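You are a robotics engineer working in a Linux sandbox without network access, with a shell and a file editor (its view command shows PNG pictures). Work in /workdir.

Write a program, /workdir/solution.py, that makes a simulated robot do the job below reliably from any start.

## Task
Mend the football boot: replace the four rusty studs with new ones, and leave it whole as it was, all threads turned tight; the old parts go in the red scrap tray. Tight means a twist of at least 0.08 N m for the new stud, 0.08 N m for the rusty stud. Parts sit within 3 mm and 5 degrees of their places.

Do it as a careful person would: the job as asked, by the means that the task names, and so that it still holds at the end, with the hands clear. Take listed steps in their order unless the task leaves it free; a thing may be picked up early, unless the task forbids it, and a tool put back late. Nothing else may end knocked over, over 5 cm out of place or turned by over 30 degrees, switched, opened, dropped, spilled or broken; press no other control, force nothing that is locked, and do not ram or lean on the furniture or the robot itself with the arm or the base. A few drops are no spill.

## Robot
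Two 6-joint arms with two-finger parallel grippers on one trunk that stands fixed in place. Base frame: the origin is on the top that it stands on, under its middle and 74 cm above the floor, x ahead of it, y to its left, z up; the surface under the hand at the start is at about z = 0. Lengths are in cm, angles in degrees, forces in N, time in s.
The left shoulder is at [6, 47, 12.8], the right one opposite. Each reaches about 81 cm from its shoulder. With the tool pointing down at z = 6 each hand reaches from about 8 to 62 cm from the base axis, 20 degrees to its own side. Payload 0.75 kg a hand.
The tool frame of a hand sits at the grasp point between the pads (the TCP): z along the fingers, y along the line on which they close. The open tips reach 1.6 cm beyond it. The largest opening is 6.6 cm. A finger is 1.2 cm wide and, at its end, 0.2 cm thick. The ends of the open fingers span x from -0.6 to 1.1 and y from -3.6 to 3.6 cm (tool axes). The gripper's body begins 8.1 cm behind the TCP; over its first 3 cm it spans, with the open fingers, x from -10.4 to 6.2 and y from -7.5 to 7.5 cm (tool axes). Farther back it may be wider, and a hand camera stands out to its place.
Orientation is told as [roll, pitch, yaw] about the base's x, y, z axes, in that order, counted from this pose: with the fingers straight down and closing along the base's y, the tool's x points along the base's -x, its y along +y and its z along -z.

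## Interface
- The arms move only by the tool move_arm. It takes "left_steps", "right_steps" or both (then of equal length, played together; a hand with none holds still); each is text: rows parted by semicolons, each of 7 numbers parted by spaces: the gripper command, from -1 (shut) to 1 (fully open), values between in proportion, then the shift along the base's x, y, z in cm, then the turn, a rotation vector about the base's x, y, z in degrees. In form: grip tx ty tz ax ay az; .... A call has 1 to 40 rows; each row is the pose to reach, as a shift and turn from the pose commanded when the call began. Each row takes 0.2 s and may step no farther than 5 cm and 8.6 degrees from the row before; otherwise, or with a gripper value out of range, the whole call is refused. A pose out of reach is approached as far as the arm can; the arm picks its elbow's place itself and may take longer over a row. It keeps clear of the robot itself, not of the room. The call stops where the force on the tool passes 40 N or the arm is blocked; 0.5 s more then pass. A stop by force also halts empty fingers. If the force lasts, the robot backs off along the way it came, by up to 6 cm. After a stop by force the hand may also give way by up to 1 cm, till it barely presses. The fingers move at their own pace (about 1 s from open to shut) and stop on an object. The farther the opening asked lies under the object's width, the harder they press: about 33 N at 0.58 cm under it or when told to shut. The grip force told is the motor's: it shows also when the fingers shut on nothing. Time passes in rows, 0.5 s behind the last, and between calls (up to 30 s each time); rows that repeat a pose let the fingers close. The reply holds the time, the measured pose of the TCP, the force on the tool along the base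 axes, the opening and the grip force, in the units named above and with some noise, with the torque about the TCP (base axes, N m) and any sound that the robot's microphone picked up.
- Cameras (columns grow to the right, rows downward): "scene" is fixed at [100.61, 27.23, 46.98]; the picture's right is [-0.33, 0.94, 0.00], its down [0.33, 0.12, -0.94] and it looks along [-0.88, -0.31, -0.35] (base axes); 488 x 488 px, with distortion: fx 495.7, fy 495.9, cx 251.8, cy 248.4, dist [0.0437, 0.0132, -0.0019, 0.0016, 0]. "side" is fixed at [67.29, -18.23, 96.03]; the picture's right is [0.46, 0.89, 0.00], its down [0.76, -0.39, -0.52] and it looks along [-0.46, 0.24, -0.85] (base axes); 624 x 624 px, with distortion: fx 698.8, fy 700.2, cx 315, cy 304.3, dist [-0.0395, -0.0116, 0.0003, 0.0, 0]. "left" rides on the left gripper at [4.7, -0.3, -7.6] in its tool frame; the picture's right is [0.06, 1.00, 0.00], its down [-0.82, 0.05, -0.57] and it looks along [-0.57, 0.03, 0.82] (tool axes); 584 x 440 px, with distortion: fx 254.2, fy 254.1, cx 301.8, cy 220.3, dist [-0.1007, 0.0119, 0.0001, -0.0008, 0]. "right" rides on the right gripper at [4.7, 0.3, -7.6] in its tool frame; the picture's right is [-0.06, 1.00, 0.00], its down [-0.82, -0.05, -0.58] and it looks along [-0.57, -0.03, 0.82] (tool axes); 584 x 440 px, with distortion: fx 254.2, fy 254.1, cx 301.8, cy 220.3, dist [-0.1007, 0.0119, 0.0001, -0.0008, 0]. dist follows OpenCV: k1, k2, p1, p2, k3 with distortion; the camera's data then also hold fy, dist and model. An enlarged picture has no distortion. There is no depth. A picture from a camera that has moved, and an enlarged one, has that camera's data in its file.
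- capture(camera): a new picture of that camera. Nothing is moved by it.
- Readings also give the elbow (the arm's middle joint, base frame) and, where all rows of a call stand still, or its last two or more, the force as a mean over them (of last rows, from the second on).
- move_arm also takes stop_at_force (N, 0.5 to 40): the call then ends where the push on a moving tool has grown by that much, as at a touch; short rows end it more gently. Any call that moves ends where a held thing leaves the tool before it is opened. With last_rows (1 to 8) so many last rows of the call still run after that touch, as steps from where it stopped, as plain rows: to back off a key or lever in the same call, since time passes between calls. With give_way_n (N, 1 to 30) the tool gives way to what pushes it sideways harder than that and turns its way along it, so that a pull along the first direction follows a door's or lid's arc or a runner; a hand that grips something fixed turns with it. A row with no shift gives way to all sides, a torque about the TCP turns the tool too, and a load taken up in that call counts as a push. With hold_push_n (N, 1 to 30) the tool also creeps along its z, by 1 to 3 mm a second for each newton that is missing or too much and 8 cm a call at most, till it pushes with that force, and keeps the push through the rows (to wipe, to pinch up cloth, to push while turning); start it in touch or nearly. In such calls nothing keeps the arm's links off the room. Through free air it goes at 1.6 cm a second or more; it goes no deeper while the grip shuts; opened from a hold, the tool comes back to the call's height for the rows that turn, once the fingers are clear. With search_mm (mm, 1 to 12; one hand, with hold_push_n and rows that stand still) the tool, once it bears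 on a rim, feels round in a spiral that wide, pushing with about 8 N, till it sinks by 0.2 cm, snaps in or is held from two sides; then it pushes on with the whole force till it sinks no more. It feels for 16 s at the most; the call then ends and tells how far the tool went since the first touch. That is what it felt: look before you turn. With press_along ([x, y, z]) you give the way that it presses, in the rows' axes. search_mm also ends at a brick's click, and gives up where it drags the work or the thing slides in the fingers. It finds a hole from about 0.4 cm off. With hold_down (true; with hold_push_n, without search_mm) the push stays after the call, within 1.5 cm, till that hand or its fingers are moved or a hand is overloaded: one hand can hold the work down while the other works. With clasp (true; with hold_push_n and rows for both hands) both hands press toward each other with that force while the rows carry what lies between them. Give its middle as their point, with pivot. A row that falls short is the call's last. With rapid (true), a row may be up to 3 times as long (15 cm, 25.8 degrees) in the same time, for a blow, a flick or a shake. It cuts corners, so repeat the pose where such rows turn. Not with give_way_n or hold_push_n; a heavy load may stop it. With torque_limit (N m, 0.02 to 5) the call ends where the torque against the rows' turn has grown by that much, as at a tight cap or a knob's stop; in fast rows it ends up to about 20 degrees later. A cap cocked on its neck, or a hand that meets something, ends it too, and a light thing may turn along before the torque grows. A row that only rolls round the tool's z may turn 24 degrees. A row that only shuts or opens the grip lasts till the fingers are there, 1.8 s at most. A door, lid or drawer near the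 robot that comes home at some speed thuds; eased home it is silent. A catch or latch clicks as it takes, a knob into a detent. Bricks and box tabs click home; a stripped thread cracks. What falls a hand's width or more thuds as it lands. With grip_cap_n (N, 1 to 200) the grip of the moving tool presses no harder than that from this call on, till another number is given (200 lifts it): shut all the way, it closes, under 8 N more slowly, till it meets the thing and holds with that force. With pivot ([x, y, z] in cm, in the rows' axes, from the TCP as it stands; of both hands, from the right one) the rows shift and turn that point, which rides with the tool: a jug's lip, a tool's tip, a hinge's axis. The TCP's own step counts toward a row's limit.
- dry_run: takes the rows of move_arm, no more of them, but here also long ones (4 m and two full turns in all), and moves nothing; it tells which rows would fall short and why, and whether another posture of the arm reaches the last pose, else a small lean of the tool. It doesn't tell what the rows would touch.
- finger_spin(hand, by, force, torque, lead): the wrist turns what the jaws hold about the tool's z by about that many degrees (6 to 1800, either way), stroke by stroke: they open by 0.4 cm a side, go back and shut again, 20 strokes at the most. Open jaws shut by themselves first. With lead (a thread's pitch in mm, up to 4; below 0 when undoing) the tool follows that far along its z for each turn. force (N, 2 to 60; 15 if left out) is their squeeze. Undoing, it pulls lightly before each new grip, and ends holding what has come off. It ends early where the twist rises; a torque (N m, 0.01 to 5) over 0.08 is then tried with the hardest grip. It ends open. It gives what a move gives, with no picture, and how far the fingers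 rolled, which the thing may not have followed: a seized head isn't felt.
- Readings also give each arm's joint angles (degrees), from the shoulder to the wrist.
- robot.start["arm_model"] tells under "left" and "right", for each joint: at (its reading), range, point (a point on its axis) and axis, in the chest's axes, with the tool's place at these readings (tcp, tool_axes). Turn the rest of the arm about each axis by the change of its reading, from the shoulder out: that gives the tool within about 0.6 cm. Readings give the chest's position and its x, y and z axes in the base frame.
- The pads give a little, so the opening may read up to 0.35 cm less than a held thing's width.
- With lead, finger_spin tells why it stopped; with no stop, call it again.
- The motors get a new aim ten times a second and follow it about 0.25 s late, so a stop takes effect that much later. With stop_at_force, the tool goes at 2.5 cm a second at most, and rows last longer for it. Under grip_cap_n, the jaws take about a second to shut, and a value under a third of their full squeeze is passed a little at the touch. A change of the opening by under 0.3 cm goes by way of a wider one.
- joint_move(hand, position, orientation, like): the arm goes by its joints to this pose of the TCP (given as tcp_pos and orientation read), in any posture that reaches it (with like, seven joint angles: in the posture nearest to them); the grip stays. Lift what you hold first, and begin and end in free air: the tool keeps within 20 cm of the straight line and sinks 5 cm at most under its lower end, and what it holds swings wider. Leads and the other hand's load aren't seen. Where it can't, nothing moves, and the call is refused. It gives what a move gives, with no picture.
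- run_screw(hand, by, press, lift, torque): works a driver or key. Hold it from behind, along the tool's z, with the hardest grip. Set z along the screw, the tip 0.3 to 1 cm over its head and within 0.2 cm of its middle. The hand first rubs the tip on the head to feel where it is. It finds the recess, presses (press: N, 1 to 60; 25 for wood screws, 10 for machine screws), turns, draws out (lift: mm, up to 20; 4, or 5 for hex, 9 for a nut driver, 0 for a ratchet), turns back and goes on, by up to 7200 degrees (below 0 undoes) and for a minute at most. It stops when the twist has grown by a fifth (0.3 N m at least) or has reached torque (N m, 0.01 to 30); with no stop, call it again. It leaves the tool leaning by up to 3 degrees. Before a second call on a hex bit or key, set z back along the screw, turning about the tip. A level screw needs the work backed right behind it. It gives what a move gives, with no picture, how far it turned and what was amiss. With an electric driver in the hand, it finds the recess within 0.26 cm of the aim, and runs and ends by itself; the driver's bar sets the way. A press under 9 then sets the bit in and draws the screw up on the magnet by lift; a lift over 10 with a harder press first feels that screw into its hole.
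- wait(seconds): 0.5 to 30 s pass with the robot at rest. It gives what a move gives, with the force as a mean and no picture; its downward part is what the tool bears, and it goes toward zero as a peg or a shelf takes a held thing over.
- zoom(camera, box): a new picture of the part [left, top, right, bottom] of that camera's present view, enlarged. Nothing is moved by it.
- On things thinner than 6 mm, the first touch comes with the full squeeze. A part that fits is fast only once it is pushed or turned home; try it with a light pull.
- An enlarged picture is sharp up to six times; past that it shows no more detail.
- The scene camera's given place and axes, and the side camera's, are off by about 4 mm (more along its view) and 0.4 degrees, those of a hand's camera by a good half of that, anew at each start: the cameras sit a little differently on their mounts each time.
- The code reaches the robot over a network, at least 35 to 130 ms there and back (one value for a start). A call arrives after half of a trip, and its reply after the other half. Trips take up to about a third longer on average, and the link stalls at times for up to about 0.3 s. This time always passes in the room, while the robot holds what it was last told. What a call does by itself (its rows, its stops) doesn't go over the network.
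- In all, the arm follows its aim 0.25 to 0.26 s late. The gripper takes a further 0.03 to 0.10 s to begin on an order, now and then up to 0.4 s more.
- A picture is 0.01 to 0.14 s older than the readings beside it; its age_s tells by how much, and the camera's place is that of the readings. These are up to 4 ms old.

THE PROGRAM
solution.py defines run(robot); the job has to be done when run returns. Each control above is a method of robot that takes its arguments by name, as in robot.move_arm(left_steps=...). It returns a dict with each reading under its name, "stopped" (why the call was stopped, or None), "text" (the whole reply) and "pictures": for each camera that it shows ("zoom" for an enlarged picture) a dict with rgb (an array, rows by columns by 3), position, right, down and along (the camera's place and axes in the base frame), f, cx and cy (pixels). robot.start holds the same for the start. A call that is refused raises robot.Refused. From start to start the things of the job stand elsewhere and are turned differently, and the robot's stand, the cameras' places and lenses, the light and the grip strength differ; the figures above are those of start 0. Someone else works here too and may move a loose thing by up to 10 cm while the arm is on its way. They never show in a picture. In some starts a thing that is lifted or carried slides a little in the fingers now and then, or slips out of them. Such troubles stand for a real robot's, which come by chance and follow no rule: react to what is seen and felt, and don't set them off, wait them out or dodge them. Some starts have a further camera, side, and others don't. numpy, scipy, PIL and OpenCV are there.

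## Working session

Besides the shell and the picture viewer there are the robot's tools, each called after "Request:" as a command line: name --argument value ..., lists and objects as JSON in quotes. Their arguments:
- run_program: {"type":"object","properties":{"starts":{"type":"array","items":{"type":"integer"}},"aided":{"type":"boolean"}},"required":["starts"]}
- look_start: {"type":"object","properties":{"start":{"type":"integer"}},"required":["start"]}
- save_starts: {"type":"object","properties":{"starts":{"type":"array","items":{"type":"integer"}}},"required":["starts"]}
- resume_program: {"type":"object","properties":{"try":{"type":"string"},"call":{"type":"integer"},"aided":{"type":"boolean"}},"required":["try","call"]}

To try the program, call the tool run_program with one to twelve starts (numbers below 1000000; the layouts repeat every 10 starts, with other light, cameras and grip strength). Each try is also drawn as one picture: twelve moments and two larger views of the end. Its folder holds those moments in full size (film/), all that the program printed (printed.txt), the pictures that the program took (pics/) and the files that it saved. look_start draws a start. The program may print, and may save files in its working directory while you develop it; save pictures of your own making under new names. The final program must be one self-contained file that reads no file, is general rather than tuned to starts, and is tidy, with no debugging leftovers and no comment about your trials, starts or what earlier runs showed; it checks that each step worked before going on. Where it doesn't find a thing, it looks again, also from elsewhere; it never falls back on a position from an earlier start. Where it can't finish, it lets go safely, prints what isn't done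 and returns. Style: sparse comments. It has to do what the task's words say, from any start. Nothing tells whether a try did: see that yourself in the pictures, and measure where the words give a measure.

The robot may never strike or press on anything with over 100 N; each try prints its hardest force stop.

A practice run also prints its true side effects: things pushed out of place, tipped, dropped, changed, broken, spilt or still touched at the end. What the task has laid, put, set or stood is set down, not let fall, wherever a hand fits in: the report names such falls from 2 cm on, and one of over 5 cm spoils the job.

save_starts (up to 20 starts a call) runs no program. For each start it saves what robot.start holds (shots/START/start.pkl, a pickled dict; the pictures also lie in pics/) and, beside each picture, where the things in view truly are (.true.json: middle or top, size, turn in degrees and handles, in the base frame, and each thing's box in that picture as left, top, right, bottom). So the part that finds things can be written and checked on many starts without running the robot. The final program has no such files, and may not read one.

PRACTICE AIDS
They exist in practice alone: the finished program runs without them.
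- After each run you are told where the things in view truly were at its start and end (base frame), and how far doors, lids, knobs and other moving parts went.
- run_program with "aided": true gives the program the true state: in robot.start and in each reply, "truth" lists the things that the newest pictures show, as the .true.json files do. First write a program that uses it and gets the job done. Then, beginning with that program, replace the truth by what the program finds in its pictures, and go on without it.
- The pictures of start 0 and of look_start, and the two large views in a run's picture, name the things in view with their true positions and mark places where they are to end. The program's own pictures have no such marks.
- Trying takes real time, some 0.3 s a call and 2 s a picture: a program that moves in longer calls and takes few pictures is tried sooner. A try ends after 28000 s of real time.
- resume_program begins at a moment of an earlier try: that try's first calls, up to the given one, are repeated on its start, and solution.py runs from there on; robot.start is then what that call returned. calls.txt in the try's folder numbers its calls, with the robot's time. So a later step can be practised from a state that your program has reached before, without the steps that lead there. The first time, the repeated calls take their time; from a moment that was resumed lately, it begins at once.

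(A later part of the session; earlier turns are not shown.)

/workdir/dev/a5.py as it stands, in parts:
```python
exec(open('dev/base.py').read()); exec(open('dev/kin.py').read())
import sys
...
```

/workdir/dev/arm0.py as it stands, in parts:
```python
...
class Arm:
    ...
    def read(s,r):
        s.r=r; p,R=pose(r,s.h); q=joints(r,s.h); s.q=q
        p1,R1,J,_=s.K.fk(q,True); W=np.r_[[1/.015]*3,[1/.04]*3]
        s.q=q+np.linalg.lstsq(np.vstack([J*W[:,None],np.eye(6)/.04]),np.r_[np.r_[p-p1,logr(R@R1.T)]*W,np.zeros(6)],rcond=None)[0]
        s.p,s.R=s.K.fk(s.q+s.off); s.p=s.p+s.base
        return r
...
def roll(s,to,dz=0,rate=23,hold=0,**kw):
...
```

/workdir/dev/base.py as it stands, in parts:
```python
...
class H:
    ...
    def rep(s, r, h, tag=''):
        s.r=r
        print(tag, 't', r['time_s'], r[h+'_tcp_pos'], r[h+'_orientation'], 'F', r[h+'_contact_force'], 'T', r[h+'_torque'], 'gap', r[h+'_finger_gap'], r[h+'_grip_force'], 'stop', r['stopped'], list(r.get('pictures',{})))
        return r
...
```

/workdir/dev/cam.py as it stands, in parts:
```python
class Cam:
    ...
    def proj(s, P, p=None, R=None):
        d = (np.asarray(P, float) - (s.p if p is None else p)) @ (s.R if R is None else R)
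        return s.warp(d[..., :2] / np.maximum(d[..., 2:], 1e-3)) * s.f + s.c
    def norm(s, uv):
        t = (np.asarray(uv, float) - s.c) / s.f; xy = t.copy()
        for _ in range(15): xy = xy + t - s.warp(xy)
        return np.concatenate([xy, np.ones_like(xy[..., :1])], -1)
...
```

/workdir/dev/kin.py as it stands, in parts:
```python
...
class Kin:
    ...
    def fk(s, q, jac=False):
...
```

Request:
run_program --starts '[0]'

```text
start 0: the program ran to its end; ended at 185 s after 181 calls; force stops 37, the hardest at 61 N; side effects: fb boot was pushed out of place; fb boot is still touched; picture: runs/015_start0/film.png
truly, at the start (base frame, cm): new stud middle [20.9, 24.9, 1.1], turned 39.0 degrees; new stud middle [34.3, 9.8, 15.1], turned -90.0 degrees; new stud middle [38.3, 25.2, 1.1], turned -61.0 degrees; new stud middle [37.7, 16.6, 1.1], turned -144.0 degrees; new stud middle [29.0, -8.2, 15.1], turned -90.0 degrees; new stud middle [40.6, 32.3, 1.1], turned 68.0 degrees; rusty stud middle [29.7, 9.8, 14.9], turned -90.0 degrees; rusty stud middle [28.8, -2.6, 14.9], turned -90.0 degrees; rusty stud middle [35.5, -2.6, 14.9], turned -90.0 degrees; rusty stud middle [34.9, -8.2, 14.9], turned -90.0 degrees; scrap top [29.2, -26.3, 0.4], turned -83.0 degrees; football boot middle [32.0, -0.7, 7.3], turned -90.0 degrees; stud board middle [31.0, 27.8, 0.9], turned -90.0 degrees; red scrap tray middle [29.2, -26.3, 1.2], turned -83.0 degrees
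truly, at the end (base frame, cm): new stud middle [20.9, 24.9, 1.1], turned 39.0 degrees; new stud middle [34.3, 15.6, 15.1], turned -68.0 degrees; new stud middle [38.3, 25.2, 1.1], turned -61.0 degrees; new stud middle [38.2, 19.6, 1.0], turned 95.0 degrees; new stud middle [36.0, -3.1, 15.1], turned -68.0 degrees; new stud middle [40.6, 32.3, 1.1], turned 68.0 degrees; rusty stud middle [30.0, 13.8, 14.9], turned -61.0 degrees; rusty stud middle [33.7, 2.0, 14.9], turned -68.0 degrees; rusty stud middle [39.9, 4.5, 14.9], turned -68.0 degrees; rusty stud middle [41.5, -0.9, 14.9], turned -68.0 degrees; scrap top [29.2, -26.3, 0.4], turned -83.0 degrees; football boot middle [36.0, 4.9, 7.3], turned -68.0 degrees; stud board middle [30.8, 28.3, 0.9], turned -89.0 degrees; red scrap tray middle [29.2, -26.3, 1.2], turned -83.0 degrees
  0.  -8.  -9.  -9. -10. -10. -12. -12. -10. -11. -10. -11. -10. -12. -12. -12.]
[30, 25, 8] [ 42.53   0.94 118.44   0.04  60.65  42.44]
jm same dt 1.16
   q1 [13.96  7.45  2.41 -1.43 -2.26 -3.55 -4.45 -4.92]
   q2 [-35.78 -26.54 -19.35 -12.75 -11.88  -9.84  -8.51  -7.85]
   q4 [16.04  8.35  3.65 -0.43 -1.08 -2.58 -3.49 -3.78]
   F  [ 8.  4.  7. -7.  6.  5.  2.  1.]
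zero dt 0.80
   q1 [-4.93 -4.93 -4.91 -4.9  -4.9 ]
   q2 [-7.85 -7.89 -7.94 -7.96 -7.97]
   q4 [-3.63 -3.58 -3.55 -3.55 -3.55]
   F  [4. 4. 4. 3. 3.]
x dt 0.78
   q1 [-4.91 -4.91 -4.9  -4.86 -4.86 -4.85 -4.84 -4.84 -4.83 -4.84 -4.82 -4.83]
   q2 [-7.97 -7.98 -7.98 -7.99 -8.   -8.05 -8.06 -8.06 -8.1  -8.11 -8.15 -8.1 ]
   q4 [-3.54 -3.55 -3.55 -3.55 -3.55 -3.52 -3.52 -3.52 -3.47 -3.46 -3.44 -3.47]
   F  [ 2.  2.  0.  0.  3.  3.  2.  2.  2.  2.  0. -1.]
x hold dt 1.39
   q1 [-4.84 -4.83 -4.83 -4.83 -4.83 -4.83 -4.82 -4.81 -4.8  -4.8  -4.8  -4.79]
   q2 [-8.07 -8.06 -8.05 -8.04 -8.06 -8.07 -8.07 -8.12 -8.12 -8.12 -8.13 -8.12]
   q4 [-3.47 -3.48 -3.48 -3.47 -3.47 -3.47 -3.48 -3.45 -3.45 -3.45 -3.45 -3.43]
   F  [-1. -1. -2.  0.  2.  3.  2.  2.  0.  1. -1.  1.]
roll dt 0.78
   q1 [-4.79 -4.79 -4.75 -4.75 -4.75 -4.75 -4.75 -4.73 -4.75 -4.75 -4.75 -4.73]
   q2 [-8.12 -8.12 -8.14 -8.16 -8.16 -8.17 -8.16 -8.16 -8.09 -8.09 -8.09 -8.14]
   q4 [-3.43 -3.43 -3.43 -3.37 -3.37 -3.37 -3.37 -3.35 -3.44 -3.44 -3.44 -3.41]
   F  [ 1.  0. -1.  2.  2.  1.  0. -1. -1.  3.  2.  1.]
roll hold dt 1.39
   q1 [-4.74 -4.73 -4.72 -4.72 -4.71 -4.72 -4.72 -4.71 -4.71 -4.72 -4.72 -4.72]
   q2 [-8.14 -8.13 -8.14 -8.14 -8.14 -8.13 -8.13 -8.13 -8.14 -8.14 -8.18 -8.17]
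   q4 [-3.44 -3.44 -3.45 -3.45 -3.42 -3.42 -3.42 -3.42 -3.42 -3.45 -3.39 -3.39]
   F  [ 1.  0.  1.  0.  0. -0. -0.  3.  3.  1.  1. -0.]
jm small dt 1.07
   q1 [-5.02 -5.19 -5.26 -5.43 -5.51 -5.56 -5.64 -5.67 -5.71 -5.75 -5.78 -5.83]
   q2 [-7.54 -7.29 -7.19 -7.   -6.83 -6.77 -6.62 -6.56 -6.53 -6.52 -6.49 -6.45]
   q4 [-3.84 -4.06 -4.15 -4.29 -4.46 -4.46 -4.62 -4.65 -4.65 -4.62 -4.58 -4.54]
   F  [  3.   3.   2.   2. -12.   2.   2.   3. -12.   2. -12.   3.]
jm down dt 1.05
   q1 [-5.82 -5.91 -5.92 -5.95 -5.98 -6.03 -6.06 -6.12 -6.14 -6.21 -6.22 -6.31 -6.4  -6.44 -6.5  -6.54]
   q2 [-6.44 -6.35 -6.34 -6.27 -6.23 -6.15 -6.09 -6.04 -5.97 -5.87 -5.84 -5.68 -5.56 -5.47 -5.38 -5.34]
   q4 [-4.55 -4.58 -4.58 -4.66 -4.66 -4.78 -4.86 -4.96 -5.04 -5.18 -5.26 -5.48 -5.66 -5.85 -5.96 -6.05]
   F  [-12.   2.   2.   0.   2.   2.   1.   2.   1.   2.   1.   0.   2.   2.   1.   2.]
```

```bash
cd /workdir; cat runs/015_start0/printed.txt
```

```text
[32, 4, 22] [ 58.86  32.47  43.91   0.02 103.66  28.79]
jm same dt 0.79
   q1 [0.14 0.14 0.18 0.2  0.21 0.24 0.27 0.27]
   q2 [1.09 1.07 1.   0.96 0.95 0.94 0.87 0.86]
   q4 [-0.03 -0.06 -0.04 -0.06 -0.07 -0.1  -0.09 -0.09]
   F  [13. 12. 12. 12. 10.  9. 11. 10.]
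zero dt 0.84
   q1 [0.28 0.29 0.31 0.31 0.31]
   q2 [0.85 0.8  0.78 0.77 0.77]
   q4 [-0.1  -0.05 -0.04 -0.08 -0.08]
   F  [10. 10.  9.  8.  8.]
x dt 0.78
   q1 [0.32 0.36 0.36 0.48 0.54 0.59 0.61 0.64 0.65 0.66 0.67 0.68]
   q2 [0.76 0.7  0.69 0.49 0.39 0.29 0.25 0.19 0.19 0.19 0.19 0.2 ]
   q4 [-0.08 -0.05 -0.07 -0.08 -0.06  0.01  0.02  0.05  0.04  0.03  0.03  0.02]
   F  [ 8.  9. 10. 14. 14. 14. 12.  8.  2.  2.  3.  3.]
x hold dt 1.38
   q1 [0.67 0.71 0.73 0.72 0.73 0.72 0.75 0.75 0.77 0.77 0.83 0.79]
   q2 [0.25 0.23 0.48 0.56 0.56 0.55 0.48 0.48 0.41 0.41 0.37 0.46]
   q4 [-0.02  0.01 -0.05 -0.08 -0.09 -0.08 -0.06 -0.06 -0.03 -0.03  0.02 -0.06]
   F  [ 2.  2. -6. -5.  3.  9.  9.  8.  6.  5. -7.  9.]
roll dt 0.81
   q1 [0.82 0.83 0.83 0.83 0.84 0.84 0.88 0.85 0.89 0.88 0.89 0.87]
   q2 [0.39 0.36 0.36 0.36 0.36 0.36 0.37 0.47 0.37 0.4  0.4  0.47]
   q4 [-0.03  0.01  0.01  0.01  0.01  0.01  0.01 -0.07  0.   -0.04 -0.05 -0.08]
   F  [ 9.  3.  4.  3.  2.  3. -6.  7.  4. -1. -6. -6.]
roll hold dt 1.38
   q1 [0.87 0.85 0.91 0.93 0.92 0.93 0.96 0.96 0.96 0.96 0.96 0.96]
   q2 [0.47 0.16 0.07 0.08 0.16 0.16 0.38 0.38 0.37 0.36 0.35 0.36]
   q4 [-0.08  0.02  0.05  0.05  0.06  0.05  0.04  0.04  0.03  0.01 -0.01 -0.02]
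   F  [ 5. 14. -2. -1. -1. -1. -7.  7.  6.  2.  2.  1.]
jm small dt 0.79
   q1 [0.96 0.96 0.97 0.97 0.97 0.97 1.01 1.01 1.01 1.01 1.02 1.02]
   q2 [0.36 0.36 0.36 0.36 0.36 0.36 0.33 0.33 0.33 0.33 0.33 0.33]
   q4 [-0.02 -0.02 -0.02 -0.02 -0.02 -0.02 -0.02 -0.02 -0.02 -0.02 -0.03 -0.03]
   F  [2. 1. 1. 2. 1. 1. 1. 2. 1. 2. 1. 1.]
jm down dt 0.79
   q1 [1.02 1.04 1.05 1.05 1.04 1.05 1.05 1.03 1.04 1.03 1.03 1.   1.01 0.99 0.95 0.96]
   q2 [0.33 0.46 0.87 1.14 1.56 1.97 2.28 2.45 2.57 2.65 2.97 3.35 3.57 3.99 4.26 4.59]
   q4 [-0.03 -0.09 -0.39 -0.59 -0.88 -1.17 -1.47 -1.6  -1.76 -1.9  -2.16 -2.48 -2.65 -2.95 -3.17 -3.47]
   F  [  0.  -8.  -9.  -9. -10. -10. -12. -12. -10. -11. -10. -11. -10. -12. -12. -12.]
[30, 25, 8] [ 42.53   0.94 118.44   0.04  60.65  42.44]
jm same dt 1.16
   q1 [13.96  7.45  2.41 -1.43 -2.26 -3.55 -4.45 -4.92]
   q2 [-35.78 -26.54 -19.35 -12.75 -11.88  -9.84  -8.51  -7.85]
   q4 [16.04  8.35  3.65 -0.43 -1.08 -2.58 -3.49 -3.78]
   F  [ 8.  4.  7. -7.  6.  5.  2.  1.]
zero dt 0.80
   q1 [-4.93 -4.93 -4.91 -4.9  -4.9 ]
   q2 [-7.85 -7.89 -7.94 -7.96 -7.97]
   q4 [-3.63 -3.58 -3.55 -3.55 -3.55]
   F  [4. 4. 4. 3. 3.]
x dt 0.78
   q1 [-4.91 -4.91 -4.9  -4.86 -4.86 -4.85 -4.84 -4.84 -4.83 -4.84 -4.82 -4.83]
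   q2 [-7.97 -7.98 -7.98 -7.99 -8.   -8.05 -8.06 -8.06 -8.1  -8.11 -8.15 -8.1 ]
   q4 [-3.54 -3.55 -3.55 -3.55 -3.55 -3.52 -3.52 -3.52 -3.47 -3.46 -3.44 -3.47]
   F  [ 2.  2.  0.  0.  3.  3.  2.  2.  2.  2.  0. -1.]
x hold dt 1.39
   q1 [-4.84 -4.83 -4.83 -4.83 -4.83 -4.83 -4.82 -4.81 -4.8  -4.8  -4.8  -4.79]
   q2 [-8.07 -8.06 -8.05 -8.04 -8.06 -8.07 -8.07 -8.12 -8.12 -8.12 -8.13 -8.12]
   q4 [-3.47 -3.48 -3.48 -3.47 -3.47 -3.47 -3.48 -3.45 -3.45 -3.45 -3.45 -3.43]
   F  [-1. -1. -2.  0.  2.  3.  2.  2.  0.  1. -1.  1.]
roll dt 0.78
   q1 [-4.79 -4.79 -4.75 -4.75 -4.75 -4.75 -4.75 -4.73 -4.75 -4.75 -4.75 -4.73]
   q2 [-8.12 -8.12 -8.14 -8.16 -8.16 -8.17 -8.16 -8.16 -8.09 -8.09 -8.09 -8.14]
   q4 [-3.43 -3.43 -3.43 -3.37 -3.37 -3.37 -3.37 -3.35 -3.44 -3.44 -3.44 -3.41]
   F  [ 1.  0. -1.  2.  2.  1.  0. -1. -1.  3.  2.  1.]
roll hold dt 1.39
   q1 [-4.74 -4.73 -4.72 -4.72 -4.71 -4.72 -4.72 -4.71 -4.71 -4.72 -4.72 -4.72]
   q2 [-8.14 -8.13 -8.14 -8.14 -8.14 -8.13 -8.13 -8.13 -8.14 -8.14 -8.18 -8.17]
   q4 [-3.44 -3.44 -3.45 -3.45 -3.42 -3.42 -3.42 -3.42 -3.42 -3.45 -3.39 -3.39]
   F  [ 1.  0.  1.  0.  0. -0. -0.  3.  3.  1.  1. -0.]
jm small dt 1.07
   q1 [-5.02 -5.19 -5.26 -5.43 -5.51 -5.56 -5.64 -5.67 -5.71 -5.75 -5.78 -5.83]
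   q2 [-7.54 -7.29 -7.19 -7.   -6.83 -6.77 -6.62 -6.56 -6.53 -6.52 -6.49 -6.45]
   q4 [-3.84 -4.06 -4.15 -4.29 -4.46 -4.46 -4.62 -4.65 -4.65 -4.62 -4.58 -4.54]
   F  [  3.   3.   2.   2. -12.   2.   2.   3. -12.   2. -12.   3.]
jm down dt 1.05
   q1 [-5.82 -5.91 -5.92 -5.95 -5.98 -6.03 -6.06 -6.12 -6.14 -6.21 -6.22 -6.31 -6.4  -6.44 -6.5  -6.54]
   q2 [-6.44 -6.35 -6.34 -6.27 -6.23 -6.15 -6.09 -6.04 -5.97 -5.87 -5.84 -5.68 -5.56 -5.47 -5.38 -5.34]
   q4 [-4.55 -4.58 -4.58 -4.66 -4.66 -4.78 -4.86 -4.96 -5.04 -5.18 -5.26 -5.48 -5.66 -5.85 -5.96 -6.05]
   F  [-12.   2.   2.   0.   2.   2.   1.   2.   1.   2.   1.   0.   2.   2.   1.   2.]
```

```bash
cd /workdir; python3 - <<'E'
import json,glob,pickle,numpy as np
for s in range(10):
    f=sorted(glob.glob(f'shots/{s}/pics/*.true.json')); seen={}
    for x in f:
        t=json.load(open(x)); t=t['things'] if isinstance(t,dict) else t
        for o in t:
            k=(o['name'],tuple(o.get('centre',o.get('middle',o.get('top',[0])))))
            seen[k]=o
    print(s,[(k[0][:5],k[1],o.get('yaw'),o.get('tilt')) for k,o in seen.items() if k[0] in('football boot','stud board','red scrap tray')])
    print('    ',[(k[1],o.get('yaw'),o.get('tilt')) for k,o in seen.items() if k[0]=='new stud' and k[1][2]<10], {k[0] for k in seen}-{'football boot','stud board','red scrap tray','new stud','rusty stud','scrap'})
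print(json.load(open('shots/0/pics/000_left.true.json')))
E
ls shots/0/pics
```

```text
0 [('footb', (32.0, -0.7, 7.3), -90.0, 0), ('stud ', (31.0, 27.8, 0.9), -90.0, 0), ('red s', (29.2, -26.3, 1.2), -83.0, 0)]
     [((20.9, 24.9, 1.1), 39.0, 0), ((38.3, 25.2, 1.1), -61.0, 0), ((37.7, 16.6, 1.1), -144.0, 0), ((40.6, 32.3, 1.1), 68.0, 0)] set()
1 [('footb', (37.0, 4.3, 7.3), -90.0, 0), ('stud ', (36.0, 32.8, 0.9), -90.0, 0), ('red s', (40.2, -26.4, 1.2), -78.0, 0)]
     [((49.1, 12.7, 1.1), 155.0, 0), ((46.8, 36.3, 1.1), -33.0, 0), ((49.7, 19.1, 1.1), 111.0, 0), ((41.9, 32.5, 2.0), -160.0, 0)] set()
2 [('footb', (32.0, -0.7, 7.3), -90.0, 0), ('stud ', (31.0, 27.8, 0.9), -90.0, 0), ('red s', (28.7, -24.5, 1.2), -89.0, 0)]
     [((39.2, 30.2, 1.1), -97.0, 0), ((44.8, 3.6, 1.1), 134.0, 0), ((43.1, 24.1, 1.1), 146.0, 0), ((35.2, 39.8, 1.1), -97.0, 0)] set()
3 [('footb', (32.0, -0.7, 7.3), -90.0, 0), ('stud ', (31.0, 27.8, 0.9), -90.0, 0), ('red s', (28.4, -26.9, 1.2), -79.0, 0)]
     [((39.2, 40.7, 1.1), -119.0, 0), ((35.5, 17.2, 1.1), 30.0, 0), ((39.0, 18.4, 1.1), -176.0, 0), ((44.3, -6.2, 1.1), -15.0, 0)] set()
4 [('footb', (37.0, 4.3, 7.3), -90.0, 0), ('stud ', (36.0, 32.8, 0.9), -90.0, 0), ('red s', (39.9, -25.2, 1.2), -87.0, 0)]
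     [((43.9, 28.6, 1.1), 97.0, 180), ((42.7, 19.5, 0.9), -151.0, 90), ((26.4, 28.6, 0.9), 91.0, 90), ((48.5, 24.6, 1.1), -2.0, 0)] set()
5 [('footb', (32.0, -0.7, 7.3), -90.0, 0), ('stud ', (41.0, 29.2, 0.9), -95.0, 0), ('red s', (35.5, -29.8, 1.2), -97.0, 0)]
     [((37.0, 41.4, 1.1), -39.0, 0), ((18.7, 33.1, 1.1), 178.0, 0), ((50.0, 26.2, 0.9), 169.0, 111), ((43.5, 5.3, 1.1), -18.0, 0)] set()
6 [('footb', (32.0, -0.7, 7.3), -90.0, 0), ('stud ', (31.0, 27.8, 0.9), -90.0, 0), ('red s', (29.8, -32.1, 1.2), -85.0, 0)]
     [((36.9, 33.8, 2.0), 151.0, 0), ((41.5, 22.9, 1.1), 146.0, 0), ((43.1, 12.8, 1.1), 65.0, 0), ((41.9, 4.8, 1.1), -105.0, 0)] set()
7 [('footb', (32.0, -0.7, 7.3), -90.0, 0), ('stud ', (31.0, 27.8, 0.9), -90.0, 0), ('red s', (32.0, -33.3, 1.2), -112.0, 0)]
     [((42.9, 35.4, 1.1), 155.0, 0), ((35.2, 41.8, 1.1), -53.0, 0), ((40.5, 16.9, 1.1), 142.0, 0), ((45.4, 8.7, 1.1), 70.0, 0)] set()
8 [('footb', (32.0, -0.7, 7.3), -90.0, 0), ('stud ', (31.0, 27.8, 0.9), -90.0, 0), ('red s', (35.0, -28.3, 1.2), -70.0, 0)]
     [((44.5, 25.3, 1.1), 13.0, 0), ((39.7, 34.8, 1.1), 142.0, 0), ((40.6, 28.6, 0.9), 97.0, 90), ((39.1, 23.1, 0.9), -85.0, 111)] set()
9 [('footb', (32.0, -0.7, 7.3), -90.0, 0), ('stud ', (31.0, 27.8, 0.9), -90.0, 0), ('red s', (36.2, -24.4, 1.2), -89.0, 0)]
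     [((41.8, 13.3, 1.1), -18.0, 0), ((40.2, 36.8, 1.1), -66.0, 0), ((42.7, 24.6, 1.1), 176.0, 0), ((20.2, 24.5, 1.1), -167.0, 0)] set()
{'time_s': 0.0, 'things': [{'name': 'new stud', 'centre': [20.9, 24.9, 1.1], 'size': [1.8, 1.8, 2.2], 'yaw': 39.0, 'tilt': 0, 'foot_top_z': [0.0, 2.2], 'box': [403, 31, 421, 49]}, {'name': 'new stud', 'centre': [34.3, 9.8, 15.1], 'size': [1.8, 1.8, 2.2], 'yaw': -90.0, 'tilt': 0, 'foot_top_z': [14.0, 16.2], 'box': [282, 171, 300, 191]}, {'name': 'new stud', 'centre': [38.3, 25.2, 1.1], 'size': [1.8, 1.8, 2.2], 'yaw': -61.0, 'tilt': 0, 'foot_top_z': [0.0, 2.2], 'box': [379, 159, 392, 171]}, {'name': 'new stud', 'centre': [37.7, 16.6, 1.1], 'size': [1.8, 1.8, 2.2], 'yaw': -144.0, 'tilt': 0, 'foot_top_z': [0.0, 2.2], 'box': [328, 152, 339, 166]}, {'name': 'new stud', 'centre': [29.0, -8.2, 15.1], 'size': [1.8, 1.8, 2.2], 'yaw': -90.0, 'tilt': 0, 'foot_top_z': [14.0, 16.2], 'box': [81, 114, 109, 138]}, {'name': 'new stud', 'centre': [40.6, 32.3, 1.1], 'size': [1.8, 1.8, 2.2], 'yaw': 68.0, 'tilt': 0, 'foot_top_z': [0.0, 2.2], 'box': [415, 174, 428, 185]}, {'name': 'rusty stud', 'centre': [29.7, 9.8, 14.9], 'size': [1.8, 1.8, 1.7], 'yaw': -90.0, 'tilt': 0, 'foot_top_z': [14.0, 15.8], 'box': [283, 124, 303, 146]}, {'name': 'rusty stud', 'centre': [28.8, -2.6, 14.9], 'size': [1.8, 1.8, 1.7], 'yaw': -90.0, 'tilt': 0, 'foot_top_z': [14.0, 15.8], 'box': [141, 110, 166, 135]}, {'name': 'rusty stud', 'centre': [35.5, -2.6, 14.9], 'size': [1.8, 1.8, 1.7], 'yaw': -90.0, 'tilt': 0, 'foot_top_z': [14.0, 15.8]}, {'name': 'rusty stud', 'centre': [34.9, -8.2, 14.9], 'size': [1.8, 1.8, 1.7], 'yaw': -90.0, 'tilt': 0, 'foot_top_z': [14.0, 15.8], 'box': [106, 173, 128, 191]}, {'name': 'scrap', 'top': [29.2, -26.3, 0.4], 'size': [14.4, 10.4], 'yaw': -83.0}, {'name':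 'football boot', 'centre': [32.0, -0.7, 7.3], 'size': [28.4, 14.0, 14.5], 'yaw': -90.0, 'tilt': 0, 'foot_top_z': [0.0, 14.5], 'box': [54, 56, 329, 198]}, {'name': 'stud board', 'centre': [31.0, 27.8, 0.9], 'size': [17.0, 12.0, 1.7], 'yaw': -90.0, 'tilt': 0, 'foot_top_z': [0.0, 1.7], 'box': [349, 70, 483, 162]}, {'name': 'red scrap tray', 'centre': [29.2, -26.3, 1.2], 'size': [15.0, 11.0, 2.4], 'yaw': -83.0, 'tilt': 0, 'foot_top_z': [0.0, 2.4], 'box': [-14, 45, 95, 149]}]}
000_left.json
000_left.png
000_left.true.json
000_right.json
000_right.png
000_right.true.json
000_scene.json
000_scene.png
000_scene.true.json
000_side.json
000_side.png
000_side.true.json
```

```bash
cd /workdir; cat dev/mont.py; python3 - <<'E'
import pickle,cv2,numpy as np
exec(open('dev/base.py').read()); exec(open('dev/cam.py').read())
import glob,json
T=[]
for s in range(20):
    st=pickle.load(open(f'shots/{s}/start.pkl','rb')); c=Cam(st['pictures']['scene'])
    B=np.array([37,4.3,7]) if s%10 in(1,4) else np.array([32,-.7,7])
    u=c.proj(B); d=np.linalg.norm(c.p-B); h=int(20*c.f[0]/d)
    im=cv2.copyMakeBorder(c.rgb,300,300,300,300,0)[int(u[1])+300-h:int(u[1])+300+h,int(u[0])+300-h:int(u[0])+300+h]
    im=cv2.resize(im,(300,300),interpolation=cv2.INTER_CUBIC); cv2.putText(im,str(s),(3,15),0,.5,(255,255,0)); T.append(im)
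cv2.imwrite('v/m.png',np.vstack([np.hstack(T[i*5:i*5+5]) for i in range(4)])[...,::-1])
E
```

```text
import sys, cv2, numpy as np, os
# usage: mont.py out cols scale files...
out=sys.argv[1]; cols=int(sys.argv[2]); sc=float(sys.argv[3]); fs=sys.argv[4:]
ims=[]
for f in fs:
    im=cv2.imread(f); im=cv2.resize(im,None,fx=sc,fy=sc,interpolation=cv2.INTER_AREA if sc<1 else cv2.INTER_CUBIC)
    cv2.putText(im,os.path.basename(f)[:-4],(3,14),0,0.5,(0,255,255),1); ims.append(im)
H=max(i.shape[0] for i in ims); W=max(i.shape[1] for i in ims)
rows=(len(ims)+cols-1)//cols
o=np.zeros((rows*H,cols*W,3),np.uint8)
for k,im in enumerate(ims):
    y,x=divmod(k,cols); o[y*H:y*H+im.shape[0],x*W:x*W+im.shape[1]]=im
cv2.imwrite(out,o)
```

View /workdir/v/m.png

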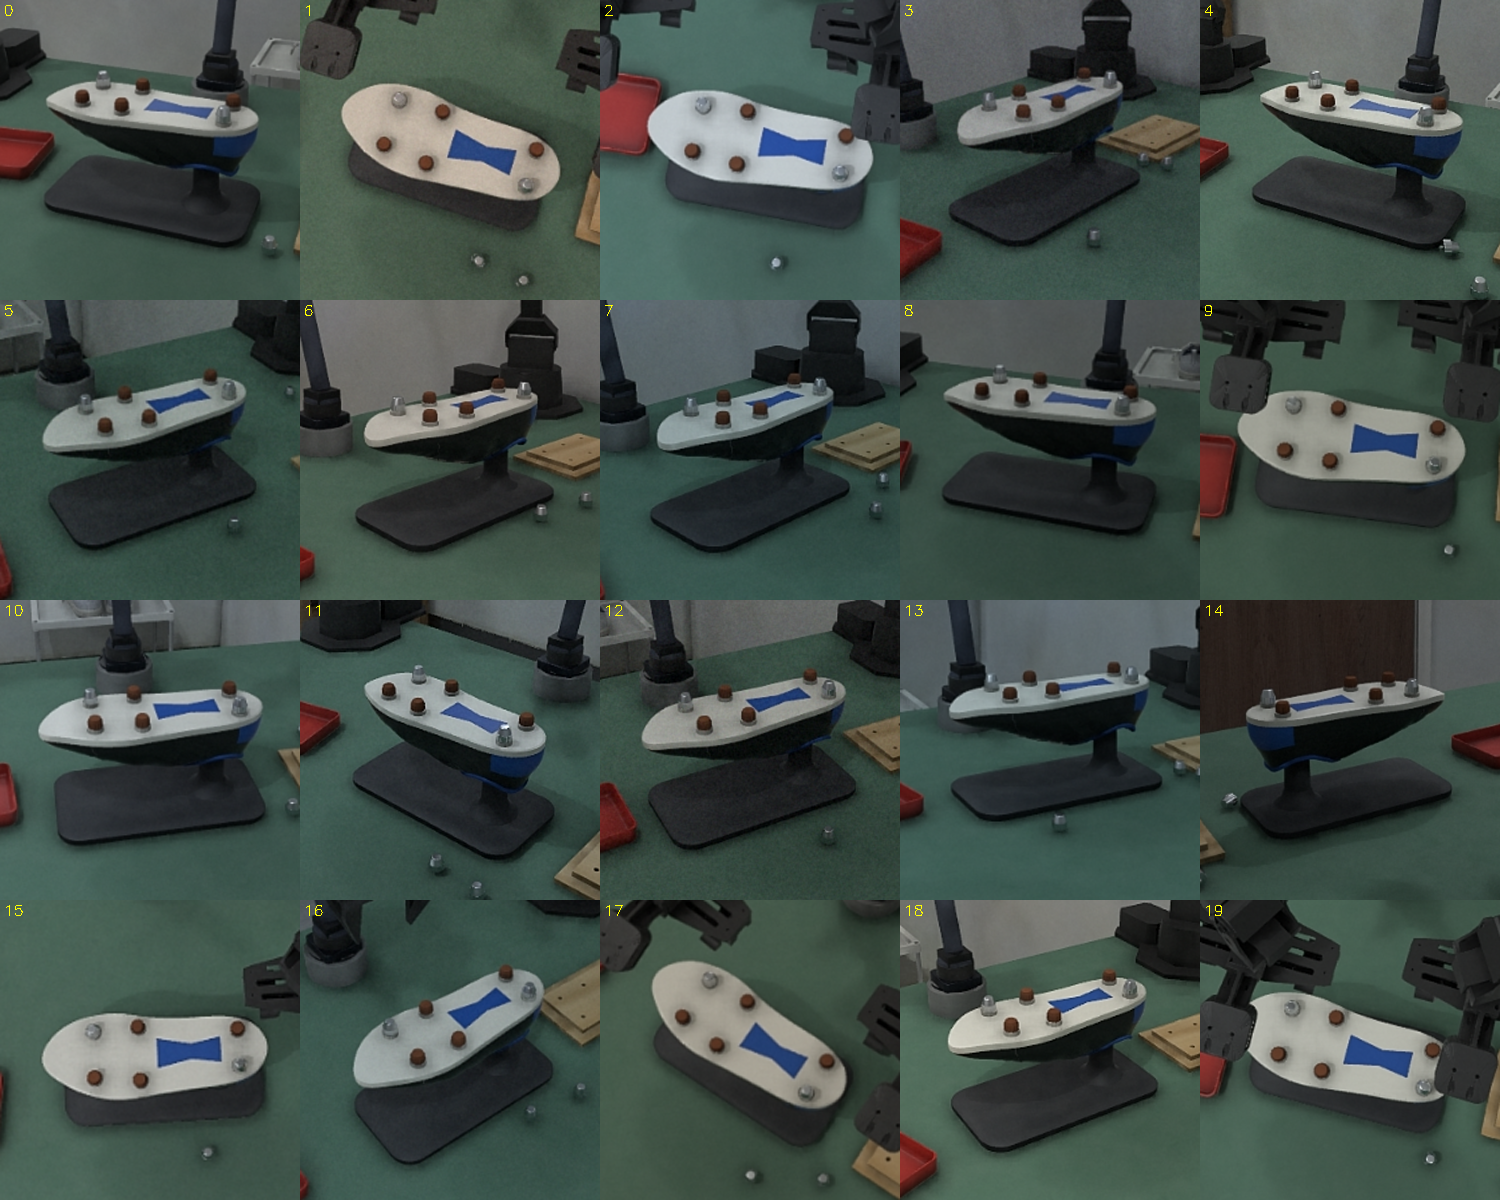

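```bash
cd /workdir; python3 - <<'E'
import pickle,numpy as np
np.set_printoptions(precision=3,suppress=True,linewidth=200)
exec(open('dev/base.py').read()); exec(open('dev/kin.py').read())
for s in (0,3,14):
  st=pickle.load(open(f'shots/{s}/start.pkl','rb'))
  print(st['chest position'],st['chest axes'])
  for h in('left','right'):
    K=Kin(st,h); m=st['arm_model'][h]
    if s==0: print(m)
    p,R,J,P=K.fk(np.zeros(6),True); print(h,K.lim.tolist(),'\n',np.c_[P,J[3:].T],'\n',p,R.round(3).tolist())
print({k:(v if k!='rgb' else v.shape) for k,v in st['pictures']['left'].items()})
E
```

```text
[0.0, 0.02, 12.79] [[1.0, 0.0004, 0.0], [-0.0004, 1.0, 0.0], [0.0, 0.0, 1.0]]
{'at': [60.09, 18.39, 0.0, 49.2, 0.11, 113.14, 60.0], 'range': [[-175.0, 175.0], [-104.0, 70.0], [0.0, 0.0], [2.0, 178.0], [-175.0, 175.0], [-105.0, 126.0], [-175.0, 175.0]], 'point': [[6.0, 47.0, -4.8], [6.0, 47.0, 0.0], [6.0, 47.0, 0.0], [13.54, 33.9, 26.59], [22.76, 17.87, 34.22], [27.37, 9.86, 38.03], [27.29, 9.97, 27.56]], 'axis': [[0.0, 0.0, -1.0], [0.8668, 0.4987, 0.0], [0.0, 0.0, 0.0], [0.8668, 0.4987, 0.0], [-0.461, 0.8013, -0.3812], [0.8671, 0.4981, -0.0018], [0.0079, -0.0102, 0.9999]], 'slides': [False, False, False, False, False, False, False], 'tcp': [27.22, 10.06, 18.06], 'tool_axes': [[-1.0, 0.0015, 0.0071], [0.0015, 0.9999, 0.0102], [-0.0071, 0.0102, -0.9999]]}
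left [[-175.0, 175.0], [-104.0, 70.0], [2.0, 178.0], [-175.0, 175.0], [-105.0, 126.0], [-175.0, 175.0]] 
 [[ 5.981 47.022  7.99   0.     0.    -1.   ]
 [ 5.981 47.022 12.79  -0.     1.     0.   ]
 [11.936 47.028 42.791 -0.     1.     0.   ]
 [11.932 47.026 62.795 -0.     0.    -1.   ]
 [11.933 47.027 72.792 -0.     1.    -0.   ]
 [11.935 47.032 83.263 -0.    -0.    -1.   ]] 
 [11.93  47.026 92.763] [[1.0, 0.0, -0.001], [-0.0, 1.0, 0.0], [0.001, -0.0, 1.0]]
{'at': [60.49, 22.93, 0.0, 42.02, 0.07, 115.79, 60.36], 'range': [[-175.0, 175.0], [-104.0, 70.0], [0.0, 0.0], [2.0, 178.0], [-175.0, 175.0], [-105.0, 126.0], [-175.0, 175.0]], 'point': [[6.0, -47.0, -4.8], [6.0, -47.0, 0.0], [6.0, -47.0, 0.0], [14.46, -32.05, 25.31], [23.39, -16.29, 33.78], [27.85, -8.4, 38.01], [27.77, -8.51, 27.54]], 'axis': [[0.0, 0.0, 1.0], [-0.8703, 0.4926, 0.0], [0.0, 0.0, 0.0], [-0.8703, 0.4926, 0.0], [0.4463, 0.7884, 0.4234], [-0.8705, 0.4921, 0.0012], [-0.0074, -0.0107, -0.9999]], 'slides': [False, False, False, False, False, False, False], 'tcp': [27.71, -8.62, 18.04], 'tool_axes': [[-1.0, -0.002, 0.0066], [-0.0021, 0.9999, -0.0107], [-0.0066, -0.0107, -0.9999]]}
right [[-175.0, 175.0], [-104.0, 70.0], [2.0, 178.0], [-175.0, 175.0], [-105.0, 126.0], [-175.0, 175.0]] 
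 [[  6.019 -46.978   7.99    0.      0.      1.   ]
 [  6.019 -46.978  12.79   -0.      1.      0.   ]
 [ 11.978 -46.974  42.793  -0.      1.      0.   ]
 [ 11.975 -46.982  62.789   0.     -0.      1.   ]
 [ 11.98  -46.977  72.791  -0.      1.      0.   ]
 [ 11.98  -46.974  83.262   0.     -0.      1.   ]] 
 [ 11.97  -46.983  92.763] [[1.0, -0.001, -0.001], [0.001, 1.0, -0.0], [0.001, 0.0, 1.0]]
[0.0, -0.0, 12.8] [[1.0, 0.0004, 0.0], [-0.0004, 1.0, 0.0], [0.0, 0.0, 1.0]]
left [[-175.0, 175.0], [-104.0, 70.0], [2.0, 178.0], [-175.0, 175.0], [-105.0, 126.0], [-175.0, 175.0]] 
 [[ 5.981 47.002  8.     0.     0.    -1.   ]
 [ 5.981 47.002 12.8   -0.     1.     0.   ]
 [11.933 47.008 42.802 -0.     1.     0.   ]
 [11.937 47.007 62.802  0.    -0.    -1.   ]
 [11.936 47.007 72.811 -0.     1.     0.   ]
 [11.945 47.006 83.281 -0.    -0.    -1.   ]] 
 [11.939 47.001 92.782] [[1.0, 0.0, -0.001], [-0.0, 1.0, 0.0], [0.001, -0.0, 1.0]]
right [[-175.0, 175.0], [-104.0, 70.0], [2.0, 178.0], [-175.0, 175.0], [-105.0, 126.0], [-175.0, 175.0]] 
 [[  6.019 -46.998   8.      0.      0.      1.   ]
 [  6.019 -46.998  12.8    -0.      1.      0.   ]
 [ 11.974 -46.991  42.8    -0.      1.     -0.   ]
 [ 11.963 -46.996  62.8    -0.     -0.      1.   ]
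 [ 11.967 -46.991  72.798  -0.      1.     -0.   ]
 [ 11.961 -46.995  83.269  -0.      0.      1.   ]] 
 [ 11.951 -46.995  92.769] [[1.0, -0.001, -0.001], [0.001, 1.0, 0.0], [0.001, -0.0, 1.0]]
[-0.01, 0.02, 12.8] [[1.0, 0.0004, 0.0], [-0.0004, 1.0, 0.0], [0.0, 0.0, 1.0]]
left [[-175.0, 175.0], [-104.0, 70.0], [2.0, 178.0], [-175.0, 175.0], [-105.0, 126.0], [-175.0, 175.0]] 
 [[ 5.971 47.022  8.     0.     0.    -1.   ]
 [ 5.971 47.022 12.8   -0.     1.     0.   ]
 [11.925 47.022 42.806 -0.     1.     0.   ]
 [11.929 47.026 62.808 -0.    -0.    -1.   ]
 [11.926 47.03  72.807 -0.     1.     0.   ]
 [11.928 47.027 83.288  0.    -0.    -1.   ]] 
 [11.918 47.026 92.789] [[1.0, 0.001, -0.001], [-0.001, 1.0, 0.0], [0.001, -0.0, 1.0]]
right [[-175.0, 175.0], [-104.0, 70.0], [2.0, 178.0], [-175.0, 175.0], [-105.0, 126.0], [-175.0, 175.0]] 
 [[  6.009 -46.978   8.      0.      0.      1.   ]
 [  6.009 -46.978  12.8    -0.      1.      0.   ]
 [ 11.963 -46.975  42.809  -0.      1.     -0.   ]
 [ 11.969 -46.975  62.803  -0.     -0.      1.   ]
 [ 11.964 -46.979  72.807  -0.      1.      0.   ]
 [ 11.964 -46.98   83.288  -0.     -0.      1.   ]] 
 [ 11.962 -46.983  92.779] [[1.0, -0.001, -0.001], [0.001, 1.0, -0.0], [0.001, 0.0, 1.0]]
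{'position': array([24.95, 19.14, 38.46]), 'right': array([-0.063,  0.998,  0.009]), 'down': array([0.82 , 0.047, 0.571]), 'along': array([ 0.569,  0.043, -0.821]), 'f': 254.2, 'cx': 301.8, 'cy': 220.3, 'fy': 254.1, 'dist': array([-0.101,  0.012,  0.   , -0.001,  0.   ]), 'model': 'radial', 'age_s': 0.123, 'rgb': (440, 584, 3)}
```

```bash
cd /workdir; df -h . | tail -1; du -sh runs; cat shots/0/pics/000_left.json; echo; cat runs/013_start0/pics/009_zoom.json; mkdir -p src; cat > src/a_geom.py <<'E'
"""Replaces the rusty studs of a football boot with new ones, using the two hand cameras."""
import itertools

import cv2
import numpy as np
from scipy import ndimage
from scipy.optimize import least_squares
from scipy.spatial.transform import Rotation

UP = np.array([0.0, 0.0, 1.0])
TOOL_DOWN = np.diag([-1.0, 1.0, -1.0])
TIP = 1.6


class Trouble(Exception):
    """A step did not work out."""


def unit(v):
    v = np.asarray(v, float)
    return v / np.maximum(np.linalg.norm(v, axis=-1, keepdims=True), 1e-9)


def turn(vector):
    return Rotation.from_rotvec(np.array(vector, float), degrees=True).as_matrix()


def turn_vector(R):
    return Rotation.from_matrix(R).as_rotvec(degrees=True)


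def about(axis, degrees):
    """Rotation matrices about the base axis 0, 1 or 2."""
    a = np.radians(degrees)
    i, j = (axis + 1) % 3, (axis + 2) % 3
    R = np.zeros(np.shape(a) + (3, 3))
    R[..., axis, axis] = 1
    R[..., i, i] = R[..., j, j] = np.cos(a)
    R[..., j, i] = np.sin(a)
    R[..., i, j] = -np.sin(a)
    return R


def wrap(degrees):
    return (degrees + 180) % 360 - 180


def tool_frame(heading, pitch=0.0, roll=0.0):
    """Fingers down with the camera facing `heading`, then tipped about the tool's y and x."""
    return about(2, heading) @ TOOL_DOWN @ about(1, pitch) @ about(0, roll)


class Chain:
    """Kinematics of one arm: waist, shoulder, elbow, forearm roll, wrist pitch, wrist roll."""
    JOINTS = [0, 1, 3, 4, 5, 6]
    UPPER, FORE, HAND = np.array([5.955, 0.0, 30.0]), 30.0, 19.98

    def __init__(self, start, hand):
        model = start['arm_model'][hand]
        self.axes = Rotation.from_matrix(np.array(start['chest axes'], float).T).as_matrix()
        self.shoulder = np.array(start['chest position'], float) + self.axes @ model['point'][1]
        self.sign = np.array([np.sign(model['axis'][0][2]), 1, 1] * 2)[[0, 1, 2, 0, 1, 0]]
        self.limits = np.array(model['range'], float)[self.JOINTS]

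    def links(self, q):
        a = np.asarray(q, float) * self.sign
        upper = self.axes @ about(2, a[..., 0]) @ about(1, a[..., 1])
        fore = upper @ about(1, a[..., 2])
        R = fore @ about(2, a[..., 3]) @ about(1, a[..., 4]) @ about(2, a[..., 5])
        elbow = self.shoulder + upper @ self.UPPER
        wrist = elbow + fore[..., 2] * self.FORE
        return elbow, wrist, wrist + R[..., 2] * self.HAND, R

    def pose(self, q):
        return self.links(q)[2:]

    def jacobian(self, q):
        p, R = self.pose(q + np.vstack([np.zeros(6), 0.01 * np.eye(6)]))
        return np.hstack([p[1:] - p[0], turn_vector(R[1:] @ R[0].T)]).T / 0.01

    def solve(self, p, R):
        """Joint angles for poses; the elbow angle is NaN out of reach."""
        w = (p - R[..., 2] * self.HAND - self.shoulder) @ self.axes
        upper, kink = np.linalg.norm(self.UPPER), np.arctan2(self.UPPER[0], self.UPPER[2])
        c = ((w ** 2).sum(-1) - upper ** 2 - self.FORE ** 2) / (2 * upper * self.FORE)
        bend = np.arccos(np.clip(c, -1, 1))
        slope = np.arctan2(np.hypot(w[..., 0], w[..., 1]), w[..., 2])
        slope = slope - np.arctan2(self.FORE * np.sin(bend), upper + self.FORE * np.cos(bend))
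        a = [np.degrees(x) for x in (np.arctan2(w[..., 1], w[..., 0]), slope - kink, bend + kink)]
        M = np.swapaxes(self.axes @ about(2, a[0]) @ about(1, a[1] + a[2]), -1, -2) @ R
        s = np.where(M[..., 0, 2] < 0, -1, 1)
        a += [np.degrees(x) for x in (np.arctan2(s * M[..., 1, 2], s * M[..., 0, 2]),
                                      s * np.arccos(np.clip(M[..., 2, 2], -1, 1)),
                                      np.arctan2(s * M[..., 2, 1], -s * M[..., 2, 0]))]
        a[2] = np.where(c > 1, np.nan, a[2])
        return np.stack(a, -1) * self.sign
E
python3 - <<'E'
import pickle
exec(open('src/a_geom.py').read())
np.set_printoptions(precision=3,suppress=True,linewidth=200)
for s in (0,3,14):
  st=pickle.load(open(f'shots/{s}/start.pkl','rb'))
  for h in('left','right'):
    K=Chain(st,h); m=st['arm_model'][h]; q=np.array(m['at'])[K.JOINTS]; p,R=K.pose(q)
    Rm=K.axes@np.array(m['tool_axes']).T
    print(p-st[h+'_tcp_pos'],turn_vector(R@Rm.T),K.solve(p,R)-q)
    c=st['pictures'][h]; print('   ',R.T@(c['position']-p),(R.T@np.array([c['right'],c['down'],c['along']]).T).ravel())
rng=np.random.default_rng(0); Q=rng.uniform([-90,-50,20,-80,-100,-170],[90,60,150,80,120,170],(1000,6)); print(np.nanpercentile(np.abs(K.solve(*K.pose(Q))-Q).max(1),[50,80,90,99]))
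E
```

```text
/dev/vda        252G  1.7G   80G   2% /
180M	runs
{"position": [22.61, 9.73, 38.4], "right": [-0.0582, 0.9982, 0.0106], "down": [0.8213, 0.0418, 0.5689], "along": [0.5676, 0.0418, -0.8223], "f": 254.2, "cx": 301.8, "cy": 220.3, "fy": 254.1, "dist": [-0.1007, 0.0119, 0.0001, -0.0008, 0], "model": "radial", "age_s": 0.021}
{"position": [100.61, 27.23, 46.98], "right": [-0.3325, 0.9431, 0.0], "down": [0.3286, 0.1159, -0.9373], "along": [-0.884, -0.3117, -0.3484], "f": 1219.0, "cx": -43.7, "cy": 434.8, "age_s": 0.077}[-0.025  0.021 -0.012] [-0.003  0.046 -0.046] [ 0. -0.  0. -0. -0. -0.]
    [ 4.654 -0.294 -7.529] [ 0.06  -0.817 -0.574  0.998  0.049  0.035  0.    -0.575  0.818]
[-0.007  0.014 -0.017] [0.001 0.042 0.042] [ 0. -0.  0.  0. -0.  0.]
    [ 4.688  0.289 -7.556] [-0.061 -0.817 -0.574  0.998 -0.05  -0.035 -0.    -0.575  0.818]
[-0.015 -0.008 -0.011] [-0.003  0.046 -0.047] [ 0. -0.  0.  0. -0.  0.]
    [ 4.758 -0.286 -7.53 ] [ 0.061 -0.818 -0.573  0.998  0.05   0.035  0.    -0.574  0.819]
[-0.021 -0.008 -0.004] [-0.01   0.055  0.054] [ 0. -0.  0.  0. -0.  0.]
    [ 4.714  0.255 -7.543] [-0.061 -0.817 -0.573  0.998 -0.049 -0.035  0.001 -0.574  0.819]
[-0.017  0.022 -0.014] [ 0.001  0.046 -0.043] [0. 0. 0. 0. 0. 0.]
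    [ 4.73  -0.314 -7.508] [ 0.063 -0.816 -0.574  0.998  0.051  0.036  0.    -0.576  0.818]
[-0.031  0.052 -0.035] [-0.007  0.052  0.044] [ 0. -0.  0. -0.  0.  0.]
    [ 4.73   0.247 -7.553] [-0.058 -0.816 -0.575  0.998 -0.048 -0.033 -0.    -0.576  0.818]
[  0.      0.      0.    230.883]
```

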